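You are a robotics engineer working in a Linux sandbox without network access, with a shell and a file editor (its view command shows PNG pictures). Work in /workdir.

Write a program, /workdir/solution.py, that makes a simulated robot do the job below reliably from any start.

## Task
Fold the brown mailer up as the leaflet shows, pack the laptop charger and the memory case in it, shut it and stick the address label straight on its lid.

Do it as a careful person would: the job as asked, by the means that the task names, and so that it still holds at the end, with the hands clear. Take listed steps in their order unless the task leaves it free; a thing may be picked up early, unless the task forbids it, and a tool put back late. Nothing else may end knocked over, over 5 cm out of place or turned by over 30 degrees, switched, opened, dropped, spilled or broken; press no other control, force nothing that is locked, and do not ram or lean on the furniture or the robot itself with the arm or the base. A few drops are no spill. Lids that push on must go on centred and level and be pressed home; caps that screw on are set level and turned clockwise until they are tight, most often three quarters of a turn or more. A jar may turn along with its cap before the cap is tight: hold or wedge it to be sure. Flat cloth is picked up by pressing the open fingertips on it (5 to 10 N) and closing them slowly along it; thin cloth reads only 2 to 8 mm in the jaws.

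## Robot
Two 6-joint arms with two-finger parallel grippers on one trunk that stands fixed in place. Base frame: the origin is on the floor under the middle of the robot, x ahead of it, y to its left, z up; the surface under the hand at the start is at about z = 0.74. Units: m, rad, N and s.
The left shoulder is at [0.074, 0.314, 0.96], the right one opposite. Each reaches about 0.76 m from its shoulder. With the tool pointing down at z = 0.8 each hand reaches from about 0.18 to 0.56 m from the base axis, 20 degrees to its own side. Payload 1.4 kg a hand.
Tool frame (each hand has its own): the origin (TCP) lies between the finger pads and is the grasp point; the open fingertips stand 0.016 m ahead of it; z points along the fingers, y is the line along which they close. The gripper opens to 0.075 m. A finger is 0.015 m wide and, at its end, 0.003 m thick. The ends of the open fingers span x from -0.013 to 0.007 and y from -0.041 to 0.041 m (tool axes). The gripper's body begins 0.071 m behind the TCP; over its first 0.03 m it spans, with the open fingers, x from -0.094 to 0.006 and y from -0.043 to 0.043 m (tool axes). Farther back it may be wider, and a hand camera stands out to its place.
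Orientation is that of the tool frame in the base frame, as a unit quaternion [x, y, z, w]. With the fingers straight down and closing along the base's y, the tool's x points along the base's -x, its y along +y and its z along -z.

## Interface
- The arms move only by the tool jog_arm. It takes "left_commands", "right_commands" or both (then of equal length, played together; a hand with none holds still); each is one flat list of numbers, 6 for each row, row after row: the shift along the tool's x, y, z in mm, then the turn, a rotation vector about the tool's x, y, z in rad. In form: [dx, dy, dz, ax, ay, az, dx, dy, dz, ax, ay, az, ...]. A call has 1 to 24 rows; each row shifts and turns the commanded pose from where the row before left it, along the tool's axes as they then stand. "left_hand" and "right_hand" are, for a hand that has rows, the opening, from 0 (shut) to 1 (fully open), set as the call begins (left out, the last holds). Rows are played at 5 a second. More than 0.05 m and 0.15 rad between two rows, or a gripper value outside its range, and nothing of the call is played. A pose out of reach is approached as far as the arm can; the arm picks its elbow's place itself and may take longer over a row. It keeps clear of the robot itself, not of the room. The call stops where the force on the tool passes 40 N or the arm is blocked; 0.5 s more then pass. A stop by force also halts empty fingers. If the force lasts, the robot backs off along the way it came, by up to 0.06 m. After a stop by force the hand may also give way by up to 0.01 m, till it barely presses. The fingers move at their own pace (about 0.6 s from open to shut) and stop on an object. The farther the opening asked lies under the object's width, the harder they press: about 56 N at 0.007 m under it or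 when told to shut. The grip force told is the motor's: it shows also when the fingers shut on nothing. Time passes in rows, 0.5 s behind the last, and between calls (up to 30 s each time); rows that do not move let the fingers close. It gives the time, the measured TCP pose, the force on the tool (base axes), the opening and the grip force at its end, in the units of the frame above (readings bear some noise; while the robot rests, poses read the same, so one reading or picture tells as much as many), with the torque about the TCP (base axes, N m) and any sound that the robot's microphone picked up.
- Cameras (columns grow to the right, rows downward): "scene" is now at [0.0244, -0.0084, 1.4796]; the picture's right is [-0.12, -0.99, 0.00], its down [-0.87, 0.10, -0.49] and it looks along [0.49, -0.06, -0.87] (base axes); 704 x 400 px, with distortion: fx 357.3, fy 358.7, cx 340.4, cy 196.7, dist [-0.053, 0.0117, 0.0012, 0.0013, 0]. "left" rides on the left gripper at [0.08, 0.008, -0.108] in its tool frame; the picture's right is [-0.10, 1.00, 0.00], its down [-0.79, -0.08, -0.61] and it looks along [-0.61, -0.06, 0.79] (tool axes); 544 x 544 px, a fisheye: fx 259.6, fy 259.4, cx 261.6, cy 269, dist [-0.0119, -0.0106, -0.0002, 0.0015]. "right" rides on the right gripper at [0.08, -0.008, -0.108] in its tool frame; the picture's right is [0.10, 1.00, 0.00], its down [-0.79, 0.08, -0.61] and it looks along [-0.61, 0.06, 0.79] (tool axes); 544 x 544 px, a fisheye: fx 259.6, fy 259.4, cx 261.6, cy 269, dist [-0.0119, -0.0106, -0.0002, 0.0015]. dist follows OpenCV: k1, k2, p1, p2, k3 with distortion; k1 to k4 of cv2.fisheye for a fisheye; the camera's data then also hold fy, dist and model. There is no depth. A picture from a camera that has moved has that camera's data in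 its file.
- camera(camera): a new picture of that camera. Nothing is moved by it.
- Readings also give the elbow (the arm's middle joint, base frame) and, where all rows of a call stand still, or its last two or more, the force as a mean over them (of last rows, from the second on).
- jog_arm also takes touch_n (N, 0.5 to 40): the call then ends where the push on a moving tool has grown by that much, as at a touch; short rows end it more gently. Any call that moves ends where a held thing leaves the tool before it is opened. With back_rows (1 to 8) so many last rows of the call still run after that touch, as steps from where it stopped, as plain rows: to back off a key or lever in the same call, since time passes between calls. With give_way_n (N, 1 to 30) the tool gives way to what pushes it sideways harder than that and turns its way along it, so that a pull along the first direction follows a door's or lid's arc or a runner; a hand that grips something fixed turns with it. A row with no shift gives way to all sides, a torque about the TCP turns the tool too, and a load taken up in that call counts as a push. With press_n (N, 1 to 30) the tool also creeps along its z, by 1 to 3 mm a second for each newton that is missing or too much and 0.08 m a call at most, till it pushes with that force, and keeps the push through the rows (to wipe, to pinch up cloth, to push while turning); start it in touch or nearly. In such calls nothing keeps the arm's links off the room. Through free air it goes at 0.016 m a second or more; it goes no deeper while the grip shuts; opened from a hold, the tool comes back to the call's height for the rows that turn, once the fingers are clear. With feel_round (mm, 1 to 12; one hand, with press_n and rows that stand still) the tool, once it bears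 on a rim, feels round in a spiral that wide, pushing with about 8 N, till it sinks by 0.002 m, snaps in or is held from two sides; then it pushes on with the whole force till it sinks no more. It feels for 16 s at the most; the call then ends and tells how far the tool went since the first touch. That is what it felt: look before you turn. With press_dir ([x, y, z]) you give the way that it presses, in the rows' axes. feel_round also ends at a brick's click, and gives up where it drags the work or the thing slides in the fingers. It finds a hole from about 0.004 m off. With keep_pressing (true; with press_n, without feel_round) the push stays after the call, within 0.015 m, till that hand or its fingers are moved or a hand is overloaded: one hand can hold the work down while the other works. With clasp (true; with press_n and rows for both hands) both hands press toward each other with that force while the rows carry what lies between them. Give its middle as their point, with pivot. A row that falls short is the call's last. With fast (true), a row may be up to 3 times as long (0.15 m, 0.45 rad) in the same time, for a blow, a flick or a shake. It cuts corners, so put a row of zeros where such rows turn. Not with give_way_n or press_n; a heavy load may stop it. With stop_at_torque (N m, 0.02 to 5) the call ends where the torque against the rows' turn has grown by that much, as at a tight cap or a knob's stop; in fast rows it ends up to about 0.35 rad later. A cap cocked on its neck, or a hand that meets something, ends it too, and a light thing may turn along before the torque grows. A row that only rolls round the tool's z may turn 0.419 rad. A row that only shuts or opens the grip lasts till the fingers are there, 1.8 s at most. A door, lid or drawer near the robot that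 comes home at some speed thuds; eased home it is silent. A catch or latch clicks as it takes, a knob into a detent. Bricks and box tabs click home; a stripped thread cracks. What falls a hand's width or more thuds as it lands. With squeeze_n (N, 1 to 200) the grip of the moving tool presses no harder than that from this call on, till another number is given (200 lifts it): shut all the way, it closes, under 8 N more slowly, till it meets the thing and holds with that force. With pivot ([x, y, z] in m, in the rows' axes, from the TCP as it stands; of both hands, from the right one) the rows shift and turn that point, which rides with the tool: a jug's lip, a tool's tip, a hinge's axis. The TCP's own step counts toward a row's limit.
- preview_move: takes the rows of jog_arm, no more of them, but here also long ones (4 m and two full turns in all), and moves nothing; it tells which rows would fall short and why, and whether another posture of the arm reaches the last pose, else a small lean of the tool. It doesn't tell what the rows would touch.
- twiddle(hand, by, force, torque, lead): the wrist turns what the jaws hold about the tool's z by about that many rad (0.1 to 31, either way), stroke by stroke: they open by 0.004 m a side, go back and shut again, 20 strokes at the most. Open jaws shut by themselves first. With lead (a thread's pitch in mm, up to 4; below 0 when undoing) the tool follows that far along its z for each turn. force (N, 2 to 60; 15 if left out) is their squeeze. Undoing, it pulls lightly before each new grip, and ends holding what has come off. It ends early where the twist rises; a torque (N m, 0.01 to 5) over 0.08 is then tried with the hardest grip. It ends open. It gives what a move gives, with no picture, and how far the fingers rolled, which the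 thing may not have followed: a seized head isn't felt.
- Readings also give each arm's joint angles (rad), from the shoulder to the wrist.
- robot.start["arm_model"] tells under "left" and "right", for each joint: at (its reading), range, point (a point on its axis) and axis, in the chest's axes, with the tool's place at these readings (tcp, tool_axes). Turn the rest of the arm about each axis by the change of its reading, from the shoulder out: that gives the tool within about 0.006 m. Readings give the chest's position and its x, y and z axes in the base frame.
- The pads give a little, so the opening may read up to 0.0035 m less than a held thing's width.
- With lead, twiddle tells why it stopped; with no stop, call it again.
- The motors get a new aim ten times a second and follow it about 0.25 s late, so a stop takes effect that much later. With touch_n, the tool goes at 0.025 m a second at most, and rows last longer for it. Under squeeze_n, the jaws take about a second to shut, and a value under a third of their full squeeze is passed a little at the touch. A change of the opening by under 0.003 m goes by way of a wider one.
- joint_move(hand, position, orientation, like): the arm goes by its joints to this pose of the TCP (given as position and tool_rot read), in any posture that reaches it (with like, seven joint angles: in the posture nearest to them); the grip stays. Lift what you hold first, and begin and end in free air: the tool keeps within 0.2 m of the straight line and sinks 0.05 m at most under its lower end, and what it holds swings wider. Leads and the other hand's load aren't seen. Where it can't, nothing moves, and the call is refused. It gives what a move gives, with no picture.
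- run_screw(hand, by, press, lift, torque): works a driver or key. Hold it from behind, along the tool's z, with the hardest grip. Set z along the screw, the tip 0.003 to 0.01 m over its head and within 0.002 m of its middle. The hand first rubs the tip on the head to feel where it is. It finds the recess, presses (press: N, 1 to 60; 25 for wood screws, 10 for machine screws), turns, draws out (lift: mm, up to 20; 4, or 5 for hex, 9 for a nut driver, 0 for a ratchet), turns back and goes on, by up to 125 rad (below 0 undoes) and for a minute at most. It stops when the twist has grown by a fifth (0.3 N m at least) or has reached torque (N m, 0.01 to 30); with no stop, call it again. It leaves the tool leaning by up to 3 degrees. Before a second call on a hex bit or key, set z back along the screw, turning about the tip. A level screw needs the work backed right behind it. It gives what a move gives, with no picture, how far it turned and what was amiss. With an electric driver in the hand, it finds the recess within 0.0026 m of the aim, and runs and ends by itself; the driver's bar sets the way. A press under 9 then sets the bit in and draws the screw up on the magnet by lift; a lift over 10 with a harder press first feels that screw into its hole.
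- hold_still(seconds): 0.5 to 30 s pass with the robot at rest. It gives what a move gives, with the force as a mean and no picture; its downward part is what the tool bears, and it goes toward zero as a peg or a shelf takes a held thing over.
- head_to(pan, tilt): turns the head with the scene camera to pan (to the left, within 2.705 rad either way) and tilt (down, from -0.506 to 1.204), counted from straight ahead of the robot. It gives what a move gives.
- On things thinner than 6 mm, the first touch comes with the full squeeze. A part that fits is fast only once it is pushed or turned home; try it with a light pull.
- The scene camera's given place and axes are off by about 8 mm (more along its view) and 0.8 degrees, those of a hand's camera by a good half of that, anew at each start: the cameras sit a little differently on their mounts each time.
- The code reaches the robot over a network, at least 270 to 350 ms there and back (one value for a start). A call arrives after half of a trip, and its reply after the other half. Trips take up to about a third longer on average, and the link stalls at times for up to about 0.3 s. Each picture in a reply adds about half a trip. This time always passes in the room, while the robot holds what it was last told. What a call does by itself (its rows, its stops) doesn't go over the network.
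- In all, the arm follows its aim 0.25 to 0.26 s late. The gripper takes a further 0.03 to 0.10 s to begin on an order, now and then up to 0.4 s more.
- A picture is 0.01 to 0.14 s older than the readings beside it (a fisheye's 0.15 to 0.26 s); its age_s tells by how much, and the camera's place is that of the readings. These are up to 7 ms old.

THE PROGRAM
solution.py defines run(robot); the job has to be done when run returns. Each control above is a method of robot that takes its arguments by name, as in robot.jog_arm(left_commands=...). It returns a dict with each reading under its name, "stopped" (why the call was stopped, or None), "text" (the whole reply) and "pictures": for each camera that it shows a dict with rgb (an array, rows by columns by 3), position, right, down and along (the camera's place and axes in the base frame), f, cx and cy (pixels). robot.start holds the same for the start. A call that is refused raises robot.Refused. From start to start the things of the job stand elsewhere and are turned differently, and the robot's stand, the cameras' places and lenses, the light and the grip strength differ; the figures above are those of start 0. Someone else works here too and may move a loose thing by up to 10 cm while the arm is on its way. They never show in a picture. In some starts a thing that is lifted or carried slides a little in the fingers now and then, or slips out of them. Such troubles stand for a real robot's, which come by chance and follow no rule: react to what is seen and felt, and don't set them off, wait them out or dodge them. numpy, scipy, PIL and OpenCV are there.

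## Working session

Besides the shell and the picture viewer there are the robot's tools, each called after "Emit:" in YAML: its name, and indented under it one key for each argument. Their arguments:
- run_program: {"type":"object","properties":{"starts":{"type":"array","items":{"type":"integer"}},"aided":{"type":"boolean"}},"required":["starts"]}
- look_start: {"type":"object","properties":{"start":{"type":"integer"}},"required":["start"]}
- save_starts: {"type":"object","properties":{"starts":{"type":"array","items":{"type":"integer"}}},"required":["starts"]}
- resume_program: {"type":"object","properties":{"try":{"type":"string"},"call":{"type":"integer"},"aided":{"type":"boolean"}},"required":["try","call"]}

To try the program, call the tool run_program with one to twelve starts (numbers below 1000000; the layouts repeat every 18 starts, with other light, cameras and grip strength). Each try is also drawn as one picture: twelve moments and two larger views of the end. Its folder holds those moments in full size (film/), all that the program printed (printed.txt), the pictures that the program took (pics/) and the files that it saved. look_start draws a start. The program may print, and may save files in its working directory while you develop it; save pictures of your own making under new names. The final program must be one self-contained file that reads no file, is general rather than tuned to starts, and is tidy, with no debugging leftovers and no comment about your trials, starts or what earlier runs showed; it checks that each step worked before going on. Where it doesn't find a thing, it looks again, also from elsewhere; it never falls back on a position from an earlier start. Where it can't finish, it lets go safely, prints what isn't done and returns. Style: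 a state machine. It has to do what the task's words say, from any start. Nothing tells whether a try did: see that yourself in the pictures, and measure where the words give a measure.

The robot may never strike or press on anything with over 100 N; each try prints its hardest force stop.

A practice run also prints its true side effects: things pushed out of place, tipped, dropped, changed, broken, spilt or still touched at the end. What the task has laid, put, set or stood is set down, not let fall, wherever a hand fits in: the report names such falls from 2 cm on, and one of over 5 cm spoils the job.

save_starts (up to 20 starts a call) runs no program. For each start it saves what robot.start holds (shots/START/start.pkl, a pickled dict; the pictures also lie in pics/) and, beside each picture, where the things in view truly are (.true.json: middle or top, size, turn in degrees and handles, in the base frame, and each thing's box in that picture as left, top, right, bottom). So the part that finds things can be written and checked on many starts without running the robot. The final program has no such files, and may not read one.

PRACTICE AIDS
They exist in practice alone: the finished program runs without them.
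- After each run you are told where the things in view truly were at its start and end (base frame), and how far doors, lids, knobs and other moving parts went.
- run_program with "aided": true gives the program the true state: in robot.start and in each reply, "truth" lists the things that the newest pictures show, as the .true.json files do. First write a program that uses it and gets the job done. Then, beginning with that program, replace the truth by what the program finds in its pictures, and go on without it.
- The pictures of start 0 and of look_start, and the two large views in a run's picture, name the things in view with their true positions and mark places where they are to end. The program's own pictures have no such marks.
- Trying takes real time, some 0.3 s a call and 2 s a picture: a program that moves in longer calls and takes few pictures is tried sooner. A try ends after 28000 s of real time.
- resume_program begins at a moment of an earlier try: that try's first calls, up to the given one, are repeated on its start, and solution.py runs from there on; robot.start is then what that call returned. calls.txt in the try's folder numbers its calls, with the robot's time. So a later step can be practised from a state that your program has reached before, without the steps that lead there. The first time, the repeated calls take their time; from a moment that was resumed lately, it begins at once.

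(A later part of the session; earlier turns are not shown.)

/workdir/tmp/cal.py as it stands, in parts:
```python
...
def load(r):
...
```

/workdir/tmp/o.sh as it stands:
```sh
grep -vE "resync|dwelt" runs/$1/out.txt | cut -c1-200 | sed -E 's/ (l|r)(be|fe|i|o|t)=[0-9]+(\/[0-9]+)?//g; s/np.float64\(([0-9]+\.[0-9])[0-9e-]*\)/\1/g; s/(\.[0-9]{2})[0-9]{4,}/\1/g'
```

```bash
cd /workdir && bash tmp/o.sh 074_start24 | grep -n -A60 "MARK flap1" | cut -c1-230 | head -90; ls runs/074_start24/ runs/074_start24/pics | head -120 | tr '\n' ' '
```

```text
197:MARK flap1 375 t 942.1 02:49:39
198-MISS left 0 7 [ -8.4  37.7  69.4  85.7  38.3 -87.4]
199-#378 lid held l(71,82,129)F(1,-1,-0)w2 B=84 F=85 L=-8 lw=4 |353,48,-89
200-#380 behind r(-0,129,214)F(-3,6,2)w0 B=84 F=85 L=-8 lw=4 |353,48,-89
201-#382 flap [-43.2   2.6 -23.7] r(3,104,219)F(-0,10,7)w0 l(71,77,129)F(1,-0,-1)w2 B=84 F=85 L=-8 T=4 lw=5 |343,51,-92
202-#384 flap [-47.8   1.7 -75. ] r(2,121,226)F(2,3,11)w0 l(71,75,129)F(1,-1,-0)w2 B=84 F=85 L=-10 lw=5 |341,50,-91
203-MISS left 1 7 [ -8.4  37.7  69.4  85.7  38.3 -87.4]
204-#389 flap done r(229,-41,171)F(-0,1,-0)w0 B=84 F=85 L=-10 lw=13 |342,49,-91
205-#392 look q0.91 |341,48,-92 err1,-1,-0.5 F=83 B=83 L=-9 lw=17/13
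206-MARK flap2 392 t 986.5 02:51:28
207-MISS left 0 9 [ -7.8  37.7  69.5  85.7  38.8 -87.1]
208-#395 lid held l(70,85,128)F(1,-0,-0)w2 B=84 F=85 L=-10 lw=4 |341,49,-91
209-#397 behind r(1,135,210)F(5,-8,-3)w0 B=84 F=85 L=-10 lw=4 |341,49,-91
210-#399 flap [-45.4   4.5 -22.5] r(3,110,218)F(0,9,6)w0 l(70,81,129)F(1,-2,2)w2 B=84 F=85 L=-9 T=4 lw=5 |333,52,-94
211-#401 flap [-49.5   4.1 -74.1] r(3,126,225)F(2,6,10)w0 l(70,79,129)F(-0,-3,0)w2 B=84 F=85 L=-11 lw=6 |331,51,-93
212-MISS left 1 9 [ -7.8  37.7  69.5  85.7  38.8 -87.1]
213-#406 flap done r(232,-40,170)F(-1,1,0)w0 B=84 F=85 L=-10 lw=13 |333,51,-93
214-#409 look q0.92 |332,51,-93 err0,-1,-0.2 F=83 B=83 L=-10 T=4 lw=15/13
215-MARK flap3 409 t 1032.8 02:53:18
216-MISS left 0 10 [ -7.5  37.5  69.8  85.7  39.3 -87.6]
217-MISS left 1 4 [ -1.8  41.7  70.1  85.7  37.8 -87. ]
218-#412 lid held l(72,86,128)F(-1,-1,0)w2 B=84 F=85 L=-11 lw=4 |332,51,-93
219-#414 behind r(2,136,210)F(5,-8,-3)w0 B=84 F=85 L=-11 lw=4 |333,52,-93
220-#416 flap [-45.1   6.  -22.7] r(3,111,218)F(-0,10,8)w0 l(71,82,129)F(1,-2,2)w2 B=84 F=85 L=-10 T=4 lw=5 |324,55,-96
221-#418 flap [-49.8   5.9 -73.3] r(3,127,224)F(3,3,11)w0 l(72,80,128)F(1,-4,0)w2 B=84 F=85 L=-12 lw=5 |322,55,-95
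222-MISS left 0 4 [ -1.8  41.6  70.2  85.7  37.8 -87. ]
223-MISS left 1 10 [ -7.5  37.5  69.8  85.7  39.3 -87.6]
224-#423 flap done r(232,-37,169)F(-1,1,-0)w0 B=84 F=85 L=-10 lw=13 |322,53,-95
225-#426 look q0.92 |321,53,-96 err-0,-1,-0.5 F=83 B=83 L=-10 lw=13/13
226-MARK flap4 426 t 1079.1 02:55:07
227-MISS left 0 11 [ -6.9  36.7  70.9  85.7  39.9 -89.1]
228-MISS left 1 5 [ -1.2  40.7  71.6  85.7  38.4 -88.6]
229-#429 lid held l(70,86,126)F(-0,0,1)w2 B=84 F=85 L=-11 lw=4 |322,53,-96
230-#431 behind r(2,136,217)F(-4,5,3)w0 B=84 F=85 L=-11 lw=4 |322,54,-96
231-#433 flap [-44.6   5.8 -28.3] r(1,111,224)F(2,8,8)w0 l(69,83,126)F(0,-1,1)w2 B=84 F=85 L=-10 T=4 lw=5 |316,57,-98
232-#435 flap [-48.3   5.7 -74.2] r(1,125,225)F(2,3,10)w0 l(70,81,126)F(1,-1,0)w2 B=84 F=85 L=-12 T=-2 lw=5 |314,57,-97
233-MISS left 0 5 [ -1.2  40.7  71.6  85.7  38.4 -88.6]
234-MISS left 1 11 [ -6.9  36.7  70.9  85.7  39.9 -89.1]
235-#440 flap done r(233,-39,173)F(-1,1,-0)w0 B=84 F=85 L=-10 lw=13 |313,56,-97
236-#443 look q0.92 |312,56,-97 err0,-1,-0.3 F=83 B=84 L=-10 lw=10/13
237-Trouble: Traceback (most recent call last):
238-  File "solution.py", line 2103, in work
239-    raise Trouble(f"{STATES[state][1]} does not succeed")
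240-<run_path>.Trouble: folding the tuck flap does not succeed
241-
242-MISS left 1 13 [-24.2  -3.4  84.5  85.6  89.8 -19.6]
243-MISS right 1 12 [-24.3  -3.4  83.9  85.6  89.9 -26.8]
runs/074_start24/: calls.txt cp_back_wall1.pkl cp_back_wall2.pkl cp_ears1.pkl cp_ears2.pkl cp_ears3.pkl cp_ears4.pkl cp_ears5.pkl cp_flap1.pkl cp_flap2.pkl cp_flap3.pkl cp_flap4.pkl cp_front_wall1.pkl cp_front_wall2.pkl cp_front_wall3.pkl cp_front_wall4.pkl cp_front_wall5.pkl cp_lay_ready1.pkl cp_lay_ready2.pkl cp_lay_ready3.pkl cp_learn_hands1.pkl cp_nick_front1.pkl cp_nick_front2.pkl cp_nick_front3.pkl cp_nick_strips1.pkl cp_nick_strips2.pkl cp_nick_strips3.pkl cp_nick_wing1.pkl cp_nick_wing2.pkl cp_pack1.pkl cp_pack2.pkl cp_pack3.pkl cp_side_wall1.pkl cp_side_wall2.pkl cp_survey1.pkl film film.png log.pkl out.txt pics printed.txt solution.py  runs/074_start24/pics: 000_left.json 000_left.png 000_right.json 000_right.png 000_scene.json 000_scene.png 003_scene.json 003_scene.png 004_scene.json 004_scene.png 006_scene.json 006_scene.png 017_scene.json 017_scene.png 028_scene.json 028_scene.png 030_left.json 030_left.png 033_left.json 033_left.png 035_left.json 035_left.png 038_left.json 038_left.png 040_left.json 040_left.png 043_left.json 043_left.png 045_left.json 045_left.png 049_right.json 049_right.png 052_right.json 052_right.png 054_right.json 054_right.png 057_right.json 057_right.png 059_right.json 059_right.png 062_right.json 062_right.png 064_right.json 064_right.png 068_scene.json 068_scene.png 070_scene.json 070_scene.png 075_left.json 075_left.png 088_scene.json 088_scene.png 092_left.json 092_left.png 103_scene.json 103_scene.png 112_scene.json 112_scene.png 121_scene.json 121_scene.png 130_scene.json 130_scene.png 139_scene.json 139_scene.png 148_scene.json 148_scene.png 157_scene.json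 157_scene.png 166_scene.json 166_scene.png 185_scene.json 185_scene.png 202_scene.json 202_scene.png 210_scene.json 
```

```bash
cd /workdir && cat dev/lid.py; sed -n 200,307p dev/job.py; grep -n "^23[0-2]" runs/074_start21/calls.txt | cut -c1-400; ls runs/074_start24/pics | grep -E "^3[789]" | tr '\n' ' '; cat tmp/pv.py
```

```text
# ---------------------------------------------------------------- the lid
def on_lid(rise, s, x, depth=0.0):
    """The place s along the lid when it stands at that angle over the box, and so far off its inner face."""
    c, n = cs(rise)
    return np.array([x, 68 - s * c - depth * n, 64 + s * n - depth * c])


def on_wing(rise, angle, s, r, off=0.0):
    c, n = cs(angle)
    return on_lid(rise, s, 87.3 + r * c + off * n, r * n - off * c)


def on_flap(rise, angle, x, r, off=0.0):
    c, n = cs(angle)
    return on_lid(rise, 119.7 + r * c + off * n, x, r * n - off * c)


def by_wall(rig, hand, z):
    return rig.at(hand, on_wall(-1, 58, 85, z, 0), rx(5) @ facing(0, 30))


def hold_wall(rig, hand, goal=None, force=12):
    """Pinches the front wall, slides the box to the goal and presses it to the table."""
    rig.move({hand: [by_wall(rig, hand, z) for z in (115, 75, 44)]}, grip={hand: 0.036}, speed=0.15)
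    rig.move({hand: [by_wall(rig, hand, 44)]}, grip={hand: 0}, rest=2)
    if goal is not None:
        rig.box = goal
        rig.move({hand: [by_wall(rig, hand, 44)]}, speed=0.05)
    bear_down(rig, hand, force)
    show(rig, 'wall held', hand)


def release_wall(rig, hand):
    rig.move({hand: [rig.arms[hand].true_pose()]})
    rig.move({hand: [rig.arms[hand].true_pose()]}, grip={hand: 0.03}, rest=1)
    rig.move({hand: [by_wall(rig, hand, 80), by_wall(rig, hand, 115), stand_by(rig, hand)]})


def bend_wing(rig, hand, start=0):
    def pose(angle, r=24, s=65):
        return rig.at(hand, on_wing(96, angle, s, r), rx(-6) @ rz(-angle) @ facing(0, 45))

    rig.move({hand: [pose(start, 105, 140), pose(start, 60, 108), pose(start)]}, grip={hand: 0.075})
    rig.move({hand: [pose(start)]}, grip={hand: 0}, rest=3)
    show(rig, 'wing held', hand, pic=True)
    rig.move({hand: [pose(a) for a in np.linspace(start, 108, 10)]}, speed=0.1)
    show(rig, 'wing bent', hand, pic=True)
    rig.move({hand: [pose(a) for a in (95, 80, 65, 52)]}, speed=0.1)
    rig.move({hand: [pose(52)]}, grip={hand: 0.04}, rest=1)
    rig.move({hand: [pose(52, 60, 108), pose(45, 95, 130)]})
    show(rig, 'wing done', hand)


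def bend_flap(rig, hand):
    """One hand pinches the lid from the side. The other folds the flap far over, so that it springs back to stand square."""
    holder, rise = OTHER[hand], rig.rise

    def beside(out):
        return rig.at(holder, on_lid(rise, 64 + 0.6 * out, 72 + out), rx(90 - rise) @ facing(0, 52))

    def pose(angle, force=0.0, off=4, r=42):
        push = force * (on_flap(rise, angle, 0, 0) - on_flap(rise, angle, 0, 0, 1))
        return rig.at(hand, on_flap(rise, angle, 0, r, off), rx(np.interp(angle, (0, 90, 160), (-10, 12, 42))) @ facing(0, 32), push=push)

    start = max(0, rig.folds["T"] - 20)
    rig.move({holder: [beside(out) for out in (120, 75, 0)]}, grip={holder: 0.075})
    rig.move({holder: [beside(0)]}, grip={holder: 0}, rest=3)
    show(rig, 'lid held', holder, pic=True)
    rig.move({hand: [rig.at(hand, (150, 20, 270), facing(0, 38)), pose(start, 0, 15, 95), pose(start, 0, 20)]}, grip={hand: 0})
    show(rig, 'behind', hand, pic=True)
    for angles in ((start, start + 25, max(start + 30, 60), 90), (110, 128, 145, 160)):
        rig.move({hand: [pose(a, min(a / 22, 4)) for a in angles]}, speed=0.08)
        show(rig, f'flap {pose(angles[-1])[:3, 3] * 1000 - rig.arms[hand].true_pose()[:3, 3] * 1000}', hand, holder, pic=True)
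    rig.wait(10)
    rig.move({hand: [pose(a) for a in (140, 120, 100, 80)] + [pose(70, 0, 40), stand_by(rig, hand)]}, speed=0.15)
    rig.move({holder: [beside(0)]}, grip={holder: 0.05}, rest=2)
    rig.move({holder: [beside(out) for out in (75, 120)]}, speed=0.12)
    show(rig, 'flap done', hand, pic=True)


def flatten_wing(rig, hand):
    """With one finger behind the lid, the other sweeps the wing in; pinched flat, it springs back to stand square."""
    def pose(tip, width, force=0.0):
        return rig.at(hand, tip, rx(-6) @ facing(0, 65), width / 2, (-force, 0, 0))

    rise = rig.rise

    def step(angle, width, force=0.0, r=38):
        rig.move({hand: [pose(on_wing(rise, angle, 72, r, 3), width, force)]}, grip={hand: width / 1000}, speed=0.08)

    rig.move({hand: [pose(on_lid(rise, 100, 190, 26), 56), pose(on_lid(rise, 72, 150, 22), 56)]}, grip={hand: 0.056})
    show(rig, 'beside', hand, pic=True)
    step(55, 56, 0, 28)
    step(85, 56, 3, 32)
    show(rig, 'square', hand)
    for angle, width, force in ((110, 56, 4.5), (128, 46, 4.5), (145, 30, 3.5), (160, 17, 2)):
        step(angle, width, force)
    rig.move({hand: [pose(on_lid(rise, 72, 52, 0), 0)]}, grip={hand: 0}, rest=4)
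    show(rig, 'flat', hand, pic=True)
    for angle, width in ((150, 28), (120, 48)):
        step(angle, width)
    rig.move({hand: [pose(on_lid(rise, 72, 110, 36), 56), pose(on_lid(rise, 100, 190, 36), 56), stand_by(rig, hand)]}, grip={hand: 0.056}, speed=0.15)
    show(rig, 'flattened', hand, pic=True)


def hold_rim(rig, hand):
    """Presses on a side wall's top, out of the wing's way: with one tip ahead of it, and one on the wall's outer edge.

    Tells whether the tips stay there.
    """
    def pose(x, z):
        return rig.at(hand, (x, -21, z), rz(-4.5) @ facing(0, 56), point=CORNER)

    x = 97
    rig.move({hand: [pose(x, 100)]}, grip={hand: 0.07})
    for z in (78, 72):
        rig.move({hand: [pose(x, z)]}, speed=0.06, rest=2)
        show(rig, f'rim {rig.tip(hand, point=CORNER)}', hand)
        x += 0.8 * (97 - rig.tip(hand, point=CORNER)[0])
    rig.move({hand: [pose(x, z) for z in (68, 65, 62)]}, speed=0.1)
    show(rig, f'rim {rig.tip(hand, point=CORNER)}', hand)
    bear_down(rig, hand, 16)
    show(rig, f'rim held {rig.tip(hand, 35, CORNER)} {rig.tip(hand, -35, CORNER)}', hand, pic=True)
    return rig.tip(hand, point=CORNER)[2] > 53


def bend_lid(rig, hand):
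    """Creases the lid's hinge, so that the lid leans over the box by itself."""
    def pose(rise, s=104, force=0.0):
        return rig.at(hand, on_lid(rise, s, -10, -6), facing(0, 38, 0), push=force * (on_lid(rise, 0, 0, 1) - on_lid(rise, 0, 0)))

    rig.move({hand: [rig.at(hand, (150, 20, 260), facing(0, 38)), pose(100, 190), pose(114, 150), pose(116)]}, grip={hand: 0})
    show(rig, 'behind', hand, pic=True)
    rig.move({hand: [pose(a, force=(100 - a) / 40) for a in (100, 85, 70)]}, speed=0.08)
    show(rig, 'lid 70', hand, OTHER[hand])
    rig.move({hand: [pose(a, force=(100 - a) / 40) for a in (55, 40, 28)]}, speed=0.08)
    show(rig, 'lid bent', hand, OTHER[hand], pic=True)
    rig.move({hand: [pose(a) for a in (45, 60, 75, 88)] + [pose(85, 170)]}, speed=0.15)
    show(rig, 'lid done', hand, pic=True)


def tuck_flap(rig, hand):
    """One fingertip bears the lid down while the other keeps the flap bent in, so that it passes behind the front wall."""
    def fingers(rise, angle, r=42):
        """The tips' places on the flap and on the lid, whose hinge has come forward with the back wall."""
        return on_flap(rise, angle, -15, r, 1.5) - [0, 7, 0], on_lid(rise, np.interp(rise, (44, 62), (70, 102)), -15, -1.5) - [0, 7, 0]

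    def astride(rise, angle, r=42):
        """The pose with the tips at those places, and the opening."""
        front, rear = fingers(rise, angle, r)
        width, lean = min(75, np.linalg.norm(rear - front)), np.degrees(np.arctan2(*(rear - front)[[2, 1]]))
        return rig.at(hand, front, rx(lean) @ facing(0, 30), width / 2, point=CORNER), width / 1000

    def on_top(rise, lean, force, width=75):
        return rig.at(hand, fingers(rise, 0)[1], rx(lean) @ facing(0, 30), -width / 2, (0, 0, -force), CORNER)

    above, width = astride(rig.rise, 85)
    rig.move({hand: [lifted(above, 70), lifted(above, 22)]}, grip={hand: width + 0.006})
    show(rig, 'above', hand, pic=True)
    steps = [(62, 85), (54, 92), (47, 100), (40, 106), (32, 107), (25, 105), (20, 104, 33), (16, 102, 25)]
    for step in steps:
        pose, width = astride(min(step[0], rig.rise), *step[1:])
        rig.follow(hand, pose, grip={hand: width}, speed=0.06)
        show(rig, f'{step} {rig.tip(hand, width * 500, CORNER) - fingers(*step)[0]}', hand)
    rig.move({hand: [on_top(14, 6, 5.5, 64)]}, grip={hand: 0.064}, speed=0.06)
    show(rig, 'eased', hand, pic=True)
    let_go(rig, OTHER[hand], 60)
    rig.move({hand: [on_top(8, 0, 6)]}, grip={hand: 0.075}, speed=0.06)
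    show(rig, 'down', hand, pic=True)
    rig.move({hand: [on_top(0, 0, 9)]}, speed=0.06, rest=5)
    show(rig, 'shut', hand, pic=True)
    let_go(rig, hand, 60)
    show(rig, 'off', hand, pic=True)
    ready(rig)
    hold_wall(rig, OTHER[hand], rig.place)
    if rig.folds[wing] < 40:
        bend_wing(rig, hand, rig.folds[wing])
    look(rig, {wing: (0, 97), "L": (-20, 10)}, hands=[hand])
    if rig.folds[wing] > 35:
        ready(rig, [hand])
        flatten_wing(rig, hand)
    release_wall(rig, OTHER[hand])
    look(rig, {wing: (0, 97), "L": (-20, 10)})
    return wings


def shut(rig):
    if rig.rise < 6:
        return fetch_label
    if rig.rise > 80:
        bring(rig, rig.place, 20, 7)
    ready(rig)
    if not hold_rim(rig, LEFT):
        let_go(rig, LEFT, 90)
        look(rig)
        return shut
    if rig.rise > 80:
        bend_lid(rig, RIGHT)
        rig.folds.update(B=91, L=24)
    tuck_flap(rig, RIGHT)
    look(rig, SHUT, AJAR)
    return shut


def fetch_label(rig):
    """Turns the box so that the hand can lay the label on it, and takes the label."""
    locate(rig, LABEL)
    ready(rig)
    grasps = [(camera, pitch) for pitch in (32, 42, 52, 60) for camera in (0, 180)]
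    rig.grip_side, pitch = next((g for g in grasps if reach(rig.arms[RIGHT], label_way(rig, *g), 0.05) is not None), (0, 60))
    say('camera', rig.grip_side, pitch)
    goal = frame([0.42, rig.place[1, 3], TABLE], rz(-75 if rig.grip_side == 0 else -60))
    if (np.array(off_by(rig.box, goal)) > (20, 7)).any() and rig.tries[fetch_label] < 3:
        push_box(rig, goal)
    elif take_label(rig, rig.grip_side, pitch):
        return stick_label
    else:
        rig.move({RIGHT: [rig.arms[RIGHT].goal]}, grip={RIGHT: 0.03}, rest=2)
    look(rig, SHUT, AJAR)
    return fetch_label if rig.rise < 6 else shut


def stick_label(rig):
    laying = aim_label(rig, rig.grip_side)
    lay_label(rig, laying)
    free_label(rig, laying)
    rig.things[LABEL] = rig.box @ frame([SPOT / 1000, 0, LID_TOP / 1000])
    look(rig, SHUT)
    if not see_label(rig):
        raise Trouble("the label is not on the lid")
    return rub_down


def rub_down(rig):
    ready(rig)
    rub_label(rig)
    look(rig, SHUT, AJAR)
    if not see_label(rig) or off_by(rig.things[LABEL], rig.box)[1] > 8:
        raise Trouble("the label does not lie straight on the lid")
    if rig.rise > 6:
        raise Trouble("the lid has come open")
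    return None


# The states in their order: how often each may come up, and what is missing until it is through.
STATES = {survey: (1, "finding the things"), learn_hands: (3, "calibrating the hands"), lay_ready: (12, "laying the items ready"),
          nick_strips: (9, "creasing the side strips"), nick_wing: (6, "creasing the left wing"),
          nick_front: (9, "creasing the front wall"), back_wall: (8, "raising the back wall"),
          front_wall: (8, "raising the front wall"), ears: (18, "turning the ears in"), side_wall: (8, "rolling the side walls"),
          pack: (12, "packing the charger and the memory case"), flap: (4, "folding the tuck flap"),
          wings: (7, "folding the lid's wings"), shut: (7, "shutting the lid"), fetch_label: (7, "taking the label"),
          stick_label: (1, "sticking the label on"), rub_down: (1, "rubbing the label down")}


def withdraw(rig):
    """Sets down what a hand holds, lets go and takes both hands away."""
    for hand, arm in rig.arms.items():
        arm.rest()
        if arm.width > 0.03 and arm.squeeze > 10:
            rig.move({hand: [frame([0, 0, TABLE + 0.02 - arm.goal[2, 3]]) @ arm.goal]}, speed=0.05, touch_n=12)
        rig.move({hand: [arm.goal]}, grip={hand: arm.width + 0.008}, rest=2)
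        let_go(rig, hand, 80)
    park(rig)


def work(rig, state):
    """Goes through the states from this one on. Where one does not succeed, it lets go and tells what is not done."""
    try:
        while state:
            rig.tries[state] += 1
            if rig.tries[state] > STATES[state][0]:
                raise Trouble(f"{STATES[state][1]} does not succeed")
            mark(rig, state.__name__ + str(rig.tries[state]))
            state = state(rig)
        print("The mailer is folded, packed, shut and labelled.")
    except (Trouble, rig.robot.Refused) as trouble:
        say('Trouble:', traceback.format_exc()[-500:])
        missing = [what for _, what in list(STATES.values())[list(STATES).index(state):]]
        print(f"Stopped: {trouble}. Not done: {'; '.join(missing)}.")
        with suppress(Trouble, rig.robot.Refused):
            withdraw(rig)
230:230 578.5 s jog_arm
231:231 579.9 s jog_arm
232:232 581.0 s jog_arm
377_scene.json 377_scene.png 387_scene.json 387_scene.png 389_scene.json 389_scene.png 391_left.json 391_left.png import sys,pickle; sys.path.insert(0,'/workdir')
from solution import *
ims=[]
for a in sys.argv[1:]:
    run,ns=a.split(':'); d=pickle.load(open(f'/workdir/runs/{run}/log.pkl','rb'))
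    for n in map(int,ns.split(',')):
        e=min(d['log'],key=lambda e:abs(e['n']-n)); P=Picture(e['pic'])
        if e['cam']=='scene':
            v=View(P,P.pose,apply(e['box'],[0,0.0,0.05]),0.19,0.001); im=sample(P.rgb,v.uv)
        else: im=cv2.resize(P.rgb,(380,380))
        im=np.clip(im*(200/np.percentile(im,85)),0,255).astype(np.uint8)
        ims.append(cv2.putText(im,f"{run} {e['n']} {e['tag']}",(5,20),0,0.5,(255,0,0),2))
ims+=[ims[0]*0]*(-len(ims)%4); cv2.imwrite('/workdir/tmp/a.png',np.vstack([np.hstack(ims[i:i+4]) for i in range(0,len(ims),4)])[...,::-1])
```

```bash
cd /workdir && python3 tmp/pv.py 074_start24:379,381,383,385,396,398,400,402
```

```text
(no output)
```

View /workdir/tmp/a.png

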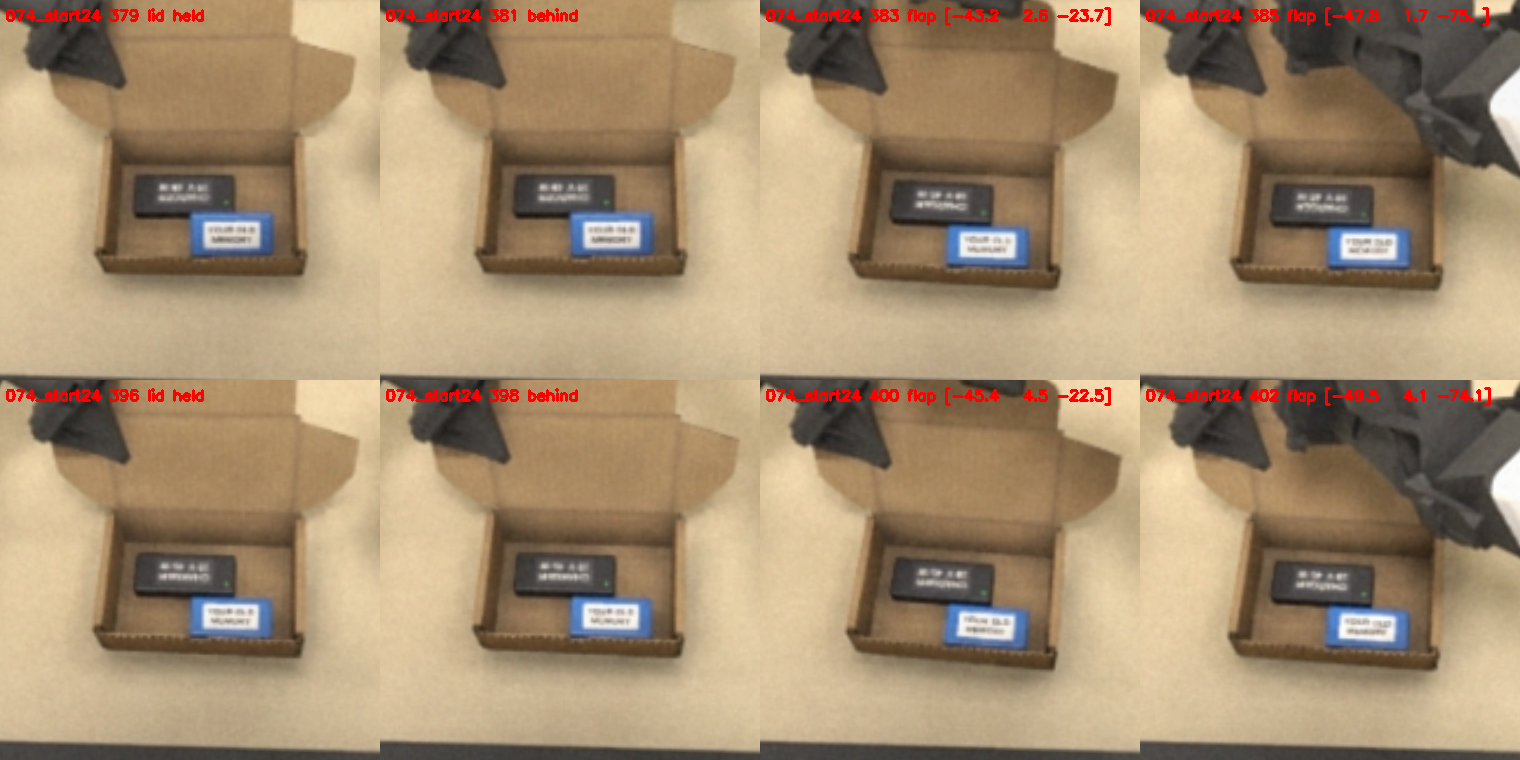

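```bash
cd /workdir && cat > tmp/dq.py <<'E'
import sys,pickle; sys.path.insert(0,'/workdir')
from solution import *
d=pickle.load(open(f'runs/{sys.argv[1]}/log.pkl','rb'))
for e in d['defl']:
    if int(sys.argv[2])<=e['n']<=int(sys.argv[3]) and e['h']==sys.argv[4]:
        print(e['n'],len(e['path']),'from',e['q0']*57.3,'aim',e['path'][-1]*57.3,'got',e['q']*57.3,e['F'])
print(d['state']['chains']['right']['range'].T*57.3)
E
python3 tmp/dq.py 074_start24 376 404 right; sed -n 376,386p runs/074_start24/calls.txt; cat tmp/rl.py | head -60; grep -n "def ready" -A22 dev/*.py | cut -d: -f2- | cut -c1-200
```

```text
376 10 from [-24.4   4.5  95.8  79.8  89.  -27.2] aim [ 23.9   7.3 108.4  59.9  79.4 -38.8] got [ 23.7   7.4 108.7  59.8  78.7 -39.4] [-3.9 -1.1 -1.2]
380 15 from [ 23.9   7.4 108.6  59.6  78.7 -39.3] aim [ 32.1  52.8  34.4  67.7  56.5 -49.2] got [ 31.8  53.3  34.1  67.9  55.8 -49.8] [5.9 2.8 1.6]
382 8 from [ 31.8  53.3  34.1  67.9  55.8 -49.8] aim [ 42.5  28.4  83.1  40.8  72.2 -49.2] got [ 40.4  26.3  81.5  32.4  77.1 -51.3] [10.2  0.3  6.8]
384 8 from [ 40.4  26.3  81.5  32.4  77.1 -51.3] aim [ 48.6  21.1 117.2  -9.3  94.9 -58.4] got [ 47.3  17.9 114.8 -19.5  99.5 -61.1] [ 3.2 -2.  10.6]
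387 19 from [ 47.3  17.9 114.9 -19.8  99.3 -61.2] aim [ 23.9   7.3 108.4  59.9  79.4 -38.8] got [ 23.7   7.4 108.   60.4  78.9 -39. ] [3.4 2.2 1. ]
391 16 from [ 23.8   7.4 108.1  60.4  78.9 -39. ] aim [-24.5   3.8  96.   79.8  89.1 -27. ] got [-24.4   4.3  96.3  79.3  89.1 -27.2] [-2.5  1.7 -0.9]
393 10 from [-24.4   4.3  96.3  79.3  89.1 -27.2] aim [ 25.9   3.2 112.9  58.9  79.7 -34.7] got [ 26.4   2.9 112.7  59.1  79.7 -34.4] [-2.1 -1.  -1.3]
397 15 from [ 26.4   2.9 112.6  59.1  79.7 -34.4] aim [ 32.4  52.7  34.4  69.8  57.  -48. ] got [ 32.1  53.1  34.4  69.7  57.  -48.4] [-8.6 -5.  -3.4]
399 8 from [ 32.1  53.1  34.4  69.7  57.  -48.4] aim [ 43.6  26.4  86.   39.2  73.6 -46.5] got [ 41.1  24.7  83.9  31.3  78.7 -48.8] [ 8.8 -0.6  6.3]
401 8 from [ 41.1  24.7  83.9  31.3  78.7 -48.8] aim [ 50.3  20.1 118.7  -9.3  97.7 -56. ] got [ 48.5  16.8 116.  -18.7 102.4 -58.9] [ 5.6 -1.7 10.3]
404 19 from [ 48.6  16.8 116.1 -19.2 102.4 -58.9] aim [ 25.9   3.2 112.9  58.9  79.7 -34.7] got [ 25.5   3.4 112.6  59.   79.7 -35. ] [3.6 1.4 0.4]
[[-148.  -88.    2.  -88.    2. -118.]
 [ 173.  118.  175.   88.  178.  118.]]
376 945.8 s jog_arm
377 949.3 s jog_arm
378 951.3 s jog_arm
379 951.7 s camera
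380 955.8 s jog_arm
381 956.2 s camera
382 958.9 s jog_arm
383 959.2 s camera
384 961.9 s jog_arm
385 962.2 s camera
386 973.2 s hold_still
import sys,pickle,numpy as np,glob,json
sys.path.insert(0,'.')
import solution as S
from solution import *
S.say=lambda *a: print(*a) if a[0]=='MISS' else None
S.show=lambda *a,**k:None
class R: pass
f='runs/070_start3/cp_wings1.pkl'
d=pickle.load(open(f,'rb'))
r=R(); r.start=dict(d['rig']['reply']); r.Refused=Exception
rig=restore(r,f)
worst={}
def play(angles,grip,options):
    for h,qs in angles.items():
        a=rig.arms[h]; a.aimed=a.q=qs[-1]
        for q in qs:
            m=np.abs(q[:,None]-a.chain.range).min(1); worst[h]=np.minimum(worst.get(h,9),m)
rig.play=play; rig.wait=lambda s:None
for y in (.02,.06):
  for f,args in ((bend_flap,('right',)),(bend_wing,('left',20)),(bend_wing,('right',0)),(hold_rim,('left',)),(tuck_flap,('right',))):
    rig.box=frame([.357,y,TABLE],rz(-90)); rig.folds.update(B=84,L=-5 if f is not tuck_flap else 31)
    rig.move({h:[stand_by(rig,h)] for h in HANDS}); worst.clear(); f(rig,*args); print(f.__name__,{h:(v*57.3).round() for h,v in worst.items()})
for p in sorted(glob.glob('shots/*/pics/*scene.true.json')+glob.glob('shots/*/*scene.true.json'),key=lambda p:int(p.split('/')[1]))[:18]:
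    T=json.load(open(p)); T=T if isinstance(T,list) else next(v for v in T.values() if isinstance(v,list)); print(p.split('/')[1],[int(abs(t['centre'][1])*1000)%3 for t in T if t['name']=='brown mailer'],end=' ')
77:def ready(rig, hands=HANDS):
 [stand_by(rig, h)] for h in hands})

dev/place.py-80-        rig.arms[h].hangs_free()
```

```bash
cd /workdir && cat > tmp/pf.py <<'E'
import sys,pickle; sys.path.insert(0,'/workdir')
from solution import *
d=pickle.load(open(f'runs/{sys.argv[1]}/log.pkl','rb')); ims=[]
for n in map(int,sys.argv[2].split(',')):
    e=min(d['log'],key=lambda e:abs(e['n']-n)); im=e['pic']['rgb']
    if e['cam']=='scene': im=im[0:260,200:500]
    ims.append(cv2.putText(cv2.resize(im,(750,650),interpolation=cv2.INTER_CUBIC),f"{e['n']} {e['tag']}",(5,20),0,0.6,(255,0,0),2))
ims+=[ims[0]*0]*(-len(ims)%2); cv2.imwrite('tmp/a.png',np.vstack([np.hstack(ims[i:i+2]) for i in range(0,len(ims),2)])[...,::-1])
E
python3 tmp/pf.py 074_start24 379,381,383,385
```

```text
(no output)
```

View /workdir/tmp/a.png

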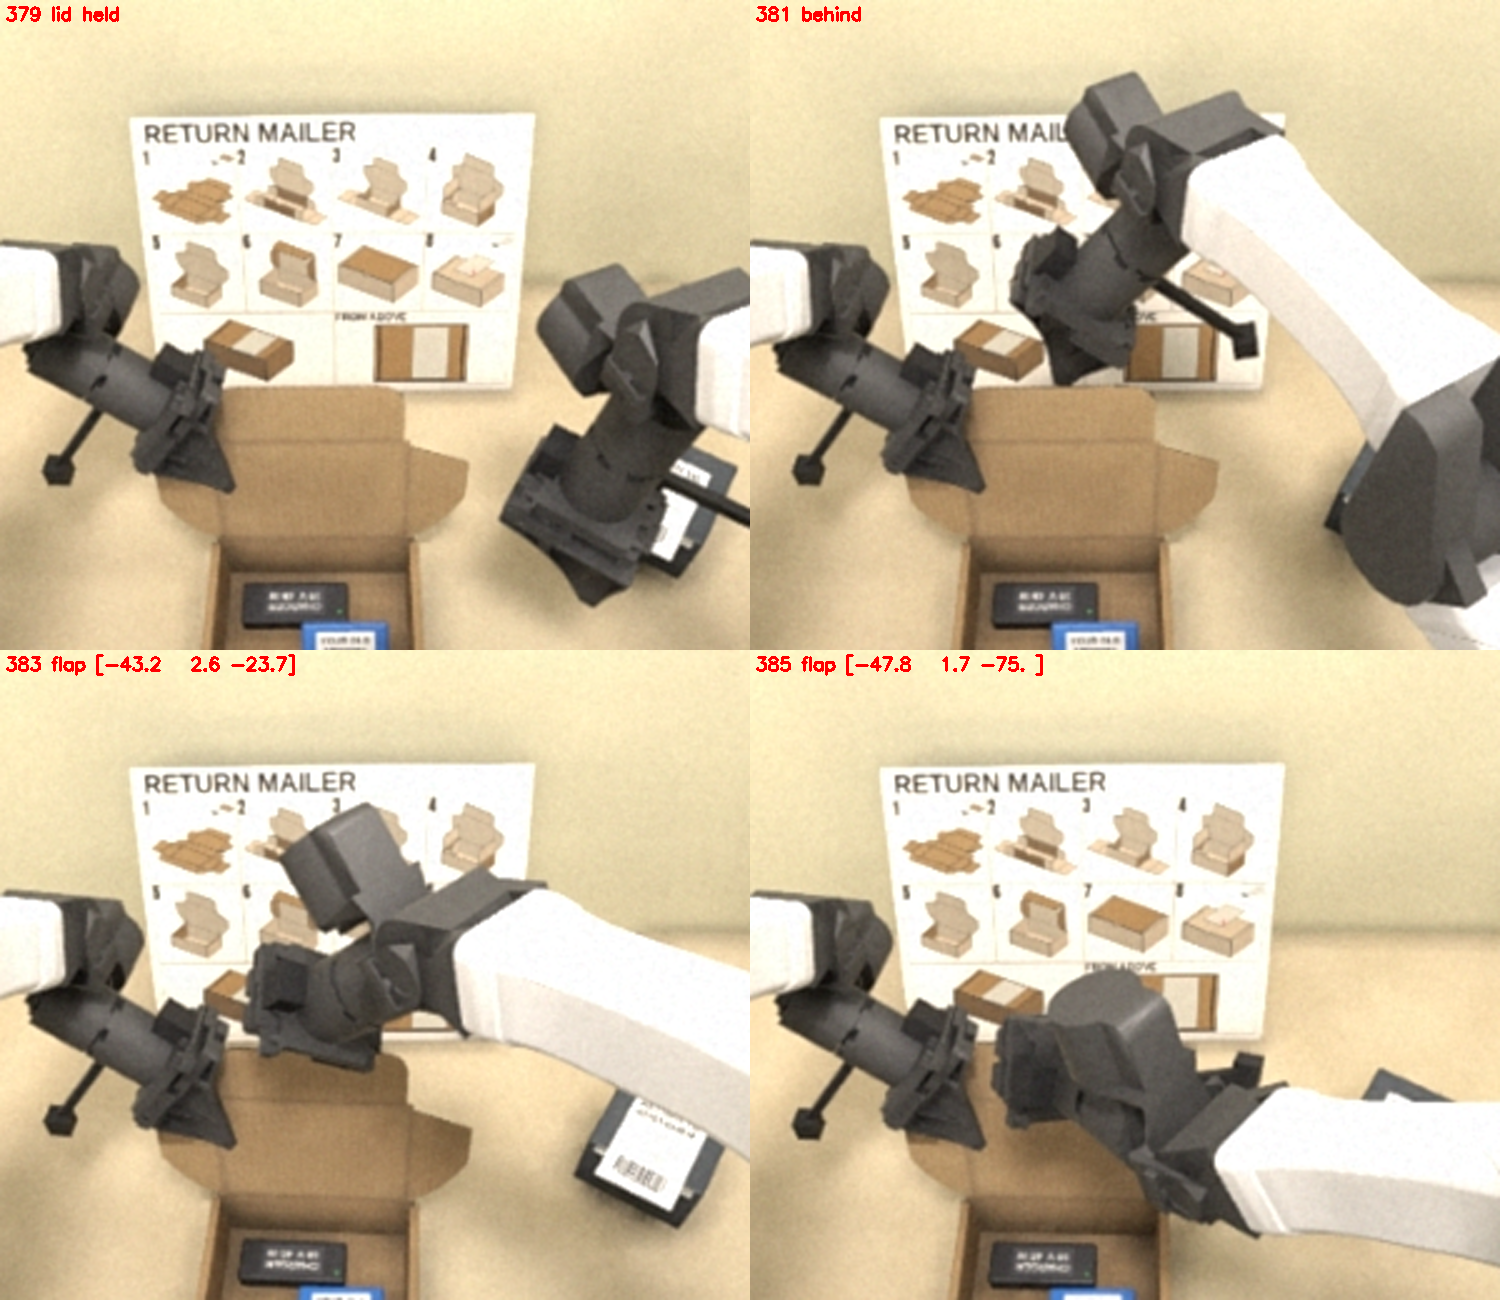

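```bash
cd /workdir; grep -n "def raise_front" -A20 runs/070_start3/solution.py | grep hold; for s in runs/070_start*; do echo $s; grep -A9 "MARK front_wall" $s/out.txt | grep -E "MARK front|hold|before|upright|over|look" | cut -c1-170 | sed -E 's/ (l|r)(be|fe|i|o|t|w)=[0-9]+(\/[0-9]+)?//g'; done | head -90; grep -h "out of reach" -r runs/*/printed.txt | cut -c1-400 | sort | uniq -c | sort -rn | head -5
```

```text
1199-    holder = OTHER[hand]
1214-    hold(rig, holder, (8, 15), facing(-90, 18, 20), 21, 120)
runs/070_start1
MARK front_wall1 180 t 410.7 23:54:36
#185 hold r(6,14,0)F(3,-3,27)w0 B=69 F=28 L=-7 |373,17,-94
#187 before [  78.8 -110.5   23.1] l(80,-73,26)F(-1,-4,-0)w75 B=69 F=32 L=-7 |373,17,-94
#188 upright [ 80.6 -80.5  51.6] l(82,-43,52)F(0,-6,0)w75 B=69 F=68 L=-7 |375,18,-95
#190 over l(85,-4,29)F(-0,-4,3)w54 r(5,14,0)F(4,-3,24)w0 B=69 F=135 L=-7 lfe=-2 rfe=-2 |375,18,-95
#195 look q0.96 |375,20,-95 err-2,-1,-0.2 F=79 B=67 L=-4
MARK front_wall2 195 t 471.6 23:56:11
#199 hold r(15,3,-0)F(4,-3,25)w0 B=69 F=80 L=-7 |377,20,-95
runs/070_start14
MARK front_wall1 181 t 403.3 23:54:36
#186 hold r(9,14,2)F(4,-4,24)w0 B=68 F=18 L=-9 |373,19,-92
#188 before [  78.5 -114.9   11. ] l(80,-78,14)F(-2,-4,0)w75 B=68 F=21 L=-9 |373,19,-92
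#189 upright [  82.4 -102.5   42.3] l(83,-65,44)F(0,0,-2)w75 B=69 F=21 L=-9 |380,22,-96 stopped in row 8 (right hand): the force on the tool passed 
#191 over l(93,29,31)F(0,-4,2)w54 r(4,20,6)F(-0,-1,-0)w0 B=69 F=21 L=-9 |380,22,-96
MARK front_wall2 196 t 462.2 23:55:59
#204 look q0.97 |365,20,-92 err-0,-1,0.0 F=22 B=66 L=-6
#209 hold r(7,16,2)F(4,-2,26)w0 B=69 F=21 L=-9 |367,22,-92
#211 before [  79.8 -111.    16.3] l(81,-74,19)F(2,-5,1)w75 B=69 F=25 L=-9 |369,22,-92
#212 upright [ 86.  -85.1  48.4] l(87,-48,47)F(1,-10,-0)w75 B=70 F=48 L=-8 |375,24,-96
#214 over l(94,24,27)F(2,-4,1)w54 r(5,25,2)F(2,-2,21)w0 B=70 F=23 L=-8 |381,25,-99
MARK front_wall3 219 t 539.6 23:57:52
#227 look q0.97 |364,20,-93 err-0,-1,0.0 F=23 B=67 L=-7
#232 hold r(9,16,2)F(5,-4,24)w0 B=70 F=23 L=-8 |365,20,-93
#234 before [  81.  -112.3   16.9] l(83,-75,20)F(1,-5,1)w75 B=70 F=26 L=-8 |366,20,-93
#235 upright [ 85.7 -85.2  50.8] l(87,-48,50)F(-0,-7,-2)w75 B=70 F=56 L=-8 |370,22,-96
#237 over l(94,-13,23)F(1,-8,2)w54 r(8,23,2)F(2,-2,22)w0 B=70 F=93 L=-8 |376,23,-99
MARK front_wall4 242 t 617.6 23:59:51
#250 look q0.97 |364,17,-93 err-0,0,0.0 F=50 B=69 L=-7
#255 hold r(9,16,2)F(5,-3,23)w0 B=70 F=52 L=-8 |364,18,-93
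#257 before [ 76.7 -78.5  45.2] l(78,-41,51)F(0,-3,-1)w75 B=70 F=72 L=-8 |364,18,-93
#258 upright [ 77.4 -65.   53.9] l(79,-28,56)F(1,-4,-1)w75 B=70 F=86 L=-8 |365,18,-93
#260 over l(85,-4,30)F(-0,-6,6)w54 r(8,16,2)F(4,-3,23)w0 B=70 F=137 L=-8 lfe=-4 rfe=-4 |365,18,-93
MARK front_wall5 265 t 695.4 00:01:48
#269 hold r(13,7,2)F(5,-3,26)w0 B=70 F=81 L=-8 |367,20,-94
runs/070_start15
MARK front_wall1 155 t 346.1 23:53:22
#160 hold r(9,18,3)F(3,-4,24)w0 B=70 F=20 L=-8 |369,15,-94
#162 before [  77.9 -114.1   13. ] l(79,-77,16)F(-1,-5,1)w75 B=70 F=25 L=-8 |369,15,-94
#163 upright [ 82.  -83.8  48.9] l(83,-46,49)F(1,-6,1)w75 B=70 F=63 L=-8 |371,16,-96
#165 over l(84,2,34)F(-0,-3,8)w54 r(7,19,3)F(3,-4,22)w0 B=70 F=137 L=-8 lfe=-4 rfe=-4 |371,16,-96
MARK front_wall2 170 t 406.2 23:54:53
#174 hold r(15,2,3)F(5,-2,25)w0 B=70 F=82 L=-8 |372,17,-95
runs/070_start2
MARK front_wall1 131 t 290.6 23:51:52
#136 hold r(10,17,3)F(3,-3,27)w0 B=76 F=20 L=-10 rbe=-2 |374,21,-92
#138 before [  74.8 -114.    14.3] l(76,-77,17)F(-0,-5,1)w75 B=76 F=24 L=-10 rbe=-2 |374,21,-92
#139 upright [ 80.5 -81.1  51. ] l(81,-44,51)F(2,-9,-0)w75 B=76 F=63 L=-10 rbe=-2 |377,23,-94
#141 over l(84,3,33)F(-1,-6,6)w54 r(8,20,3)F(2,-2,23)w0 B=76 F=136 L=-10 lfe=-2 rbe=-2 rfe=-2 |377,23,-94
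#146 look q0.96 |379,23,-94 err0,1,-0.1 F=79 B=75 L=-7
MARK front_wall2 146 t 350.7 23:53:25
#156 look q0.96 |354,22,-90 err0,1,-0.5 F=78 B=75 L=-10
#160 hold r(16,5,2)F(4,-3,25)w0 B=75 F=81 L=-10 rbe=-2 |354,23,-90
runs/070_start3
MARK front_wall1 147 t 325.9 23:52:39
#152 hold r(7,11,1)F(5,-2,23)w0 B=72 F=22 L=-8 |372,17,-93
#154 before [  76.8 -113.6   17. ] l(78,-76,20)F(0,-5,0)w75 B=72 F=25 L=-8 |372,17,-93
#155 upright [ 79.7 -78.3  52.8] l(81,-41,53)F(1,-5,-0)w75 B=72 F=68 L=-8 |374,18,-95
#157 over l(80,11,40)F(1,-6,9)w54 r(6,13,1)F(4,-3,24)w0 B=72 F=138 L=-8 lfe=-6 rfe=-6 |374,18,-95
#162 look q0.96 |375,19,-95 err-1,0,0.0 F=82 B=71 L=-8
MARK front_wall2 162 t 386.3 23:54:10
#166 hold r(14,2,1)F(2,-2,26)w0 B=72 F=83 L=-8 |376,20,-95
runs/070_start4
MARK front_wall1 287 t 689.0 00:01:24
#292 hold r(8,17,1)F(1,-0,21)w0 B=79 F=21 L=-9 |360,15,-94
#294 before [  77.5 -114.2   13.3] l(79,-77,16)F(0,-6,0)w75 B=79 F=24 L=-9 |360,15,-94
#295 upright [ 82.1 -79.7  51.1] l(83,-42,51)F(-3,-1,-1)w75 B=77 F=65 L=-9 |363,17,-95
#297 over l(88,-1,29)F(1,-8,4)w54 r(7,19,1)F(2,-1,18)w0 B=77 F=135 L=-9 |364,17,-96
#302 look q0.97 |364,19,-96 err-2,-0,0.3 F=79 B=76 L=-10
MARK front_wall2 302 t 749.7 00:03:00
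#306 hold r(16,6,0)F(4,-4,26)w0 B=77 F=80 L=-9 |365,18,-96
runs/070_start6
MARK front_wall1 221 t 498.6 23:56:49
#226 hold r(8,14,0)F(5,-3,23)w0 B=72 F=24 L=-11 lbe=-2 rbe=-4 |360,43,-93
#228 before [  74.  -113.9   18.9] l(75,-77,22)F(-1,-4,-0)w75 B=72 F=26 L=-11 lbe=-2 rbe=-4 |360,43,-94
#229 upright [ 78.6 -87.5  52.3] l(79,-50,51)F(-0,-7,-0)w75 B=72 F=59 L=-11 lbe=-2 rbe=-4 |363,44,-95
#231 over l(89,34,35)F(-0,-3,1)w54 r(3,19,5)F(1,-0,2)w0 B=72 F=28 L=-11 lbe=-2 rbe=-4 |371,46,-99
MARK front_wall2 236 t 558.8 23:58:15
#244 look q0.96 |363,45,-93 err-0,-0,-0.2 F=27 B=71 L=-10
#249 hold r(7,15,1)F(3,-2,24)w0 B=72 F=28 L=-11 lbe=-2 rbe=-4 |364,46,-93
#251 before [  74.6 -111.2   22.5] l(76,-74,25)F(-0,-3,1)w75 B=72 F=32 L=-11 lbe=-2 rbe=-4 |364,46,-93
#252 upright [ 78.  -77.9  50.8] l(79,-40,51)F(0,-6,0)w75 B=73 F=70 L=-11 lbe=-2 rbe=-4 |366,47,-95
MARK front_wall3 259 t 636.6 00:00:14
#263 hold r(19,6,0)F(2,-1,25)w0 B=73 F=81 L=-11 lbe=-2 rbe=-4 |368,48,-95
runs/070_start7
MARK front_wall1 212 t 490.8 23:56:47
#217 hold r(6,13,2)F(5,-4,22)w0 B=80 F=20 L=-8 |356,19,-96
#219 before [  78.8 -114.7   14. ] l(80,-77,17)F(1,-5,1)w75 B=80 F=23 L=-8 |356,19,-96
#220 upright [ 79.7 -77.6  53. ] l(81,-40,53)F(0,-5,3)w75 B=80 F=73 L=-8 |356,19,-96
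#222 over l(82,5,39)F(0,-7,9)w54 r(6,13,2)F(4,-2,22)w0 B=80 F=138 L=-8 lfe=-6 rfe=-6 |356,19,-96
      1  right t 84.9 cmd [ 0.33 -0.03  0.8 ] err [ 48.2 117.4  67. ] [12.1  3.3 13.5] None [-2.2, -2.1, 0.7] ['right hand out of reach, approached as far as the arm can: row 9 (row 9: joint 4 at its end (1 is at the shoulder); short by 0.011 m and 0.0 rad)', "right joints allow a turn about the tool's z of: [1.396, 0.0]"]
      1  right t 83.6 cmd [ 0.33 -0.03  0.8 ] err [ 55.8 108.9  73. ] [13.5  3.9 13.8] None [0.3, -0.3, 0.1] ['right hand out of reach, approached as far as the arm can: row 9 (row 9: joint 4 at its end (1 is at the shoulder); short by 0.043 m and 0.0 rad)', "right joints allow a turn about the tool's z of: [1.571, 0.0]"]
      1  right t 44.5 cmd [ 0.3  -0.45  1.  ] err [146.3 185.  -50.8] [11.9  3.7 13.4] None [6.2, -0.1, 1.2] ['right hand out of reach, approached as far as the arm can: row 6 (row 6: joint 4 at its end (1 is at the shoulder); short by 0.043 m and 0.07 rad)', "right joints allow a turn about the tool's z of: [2.269, -1.92]"]
      1  right t 44.2 cmd [ 0.3  -0.45  1.  ] err [151.3 202.6 -58. ] [13.2  4.1 13.7] None [5.1, 0.4, 1.1] ['right hand out of reach, approached as far as the arm can: row 5 (row 5: joint 4 at its end (1 is at the shoulder); short by 0.019 m and 0.035 rad)', "right joints allow a turn about the tool's z of: [2.269, -1.92]"]
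      1  right t 30.3 cmd [0.28 0.05 0.8 ] err [20.3 -4.9 -0.2] [-3.8  2.3 14.7] None [1.5, 1.3, -0.3] ["right hand out of reach, approached as far as the arm can: row 16 (row 16: the arm would meet the robot's body; short by 0.01 m and 0.122 rad)", "right joints allow a turn about the tool's z of: [0.0, -2.793]"]
```

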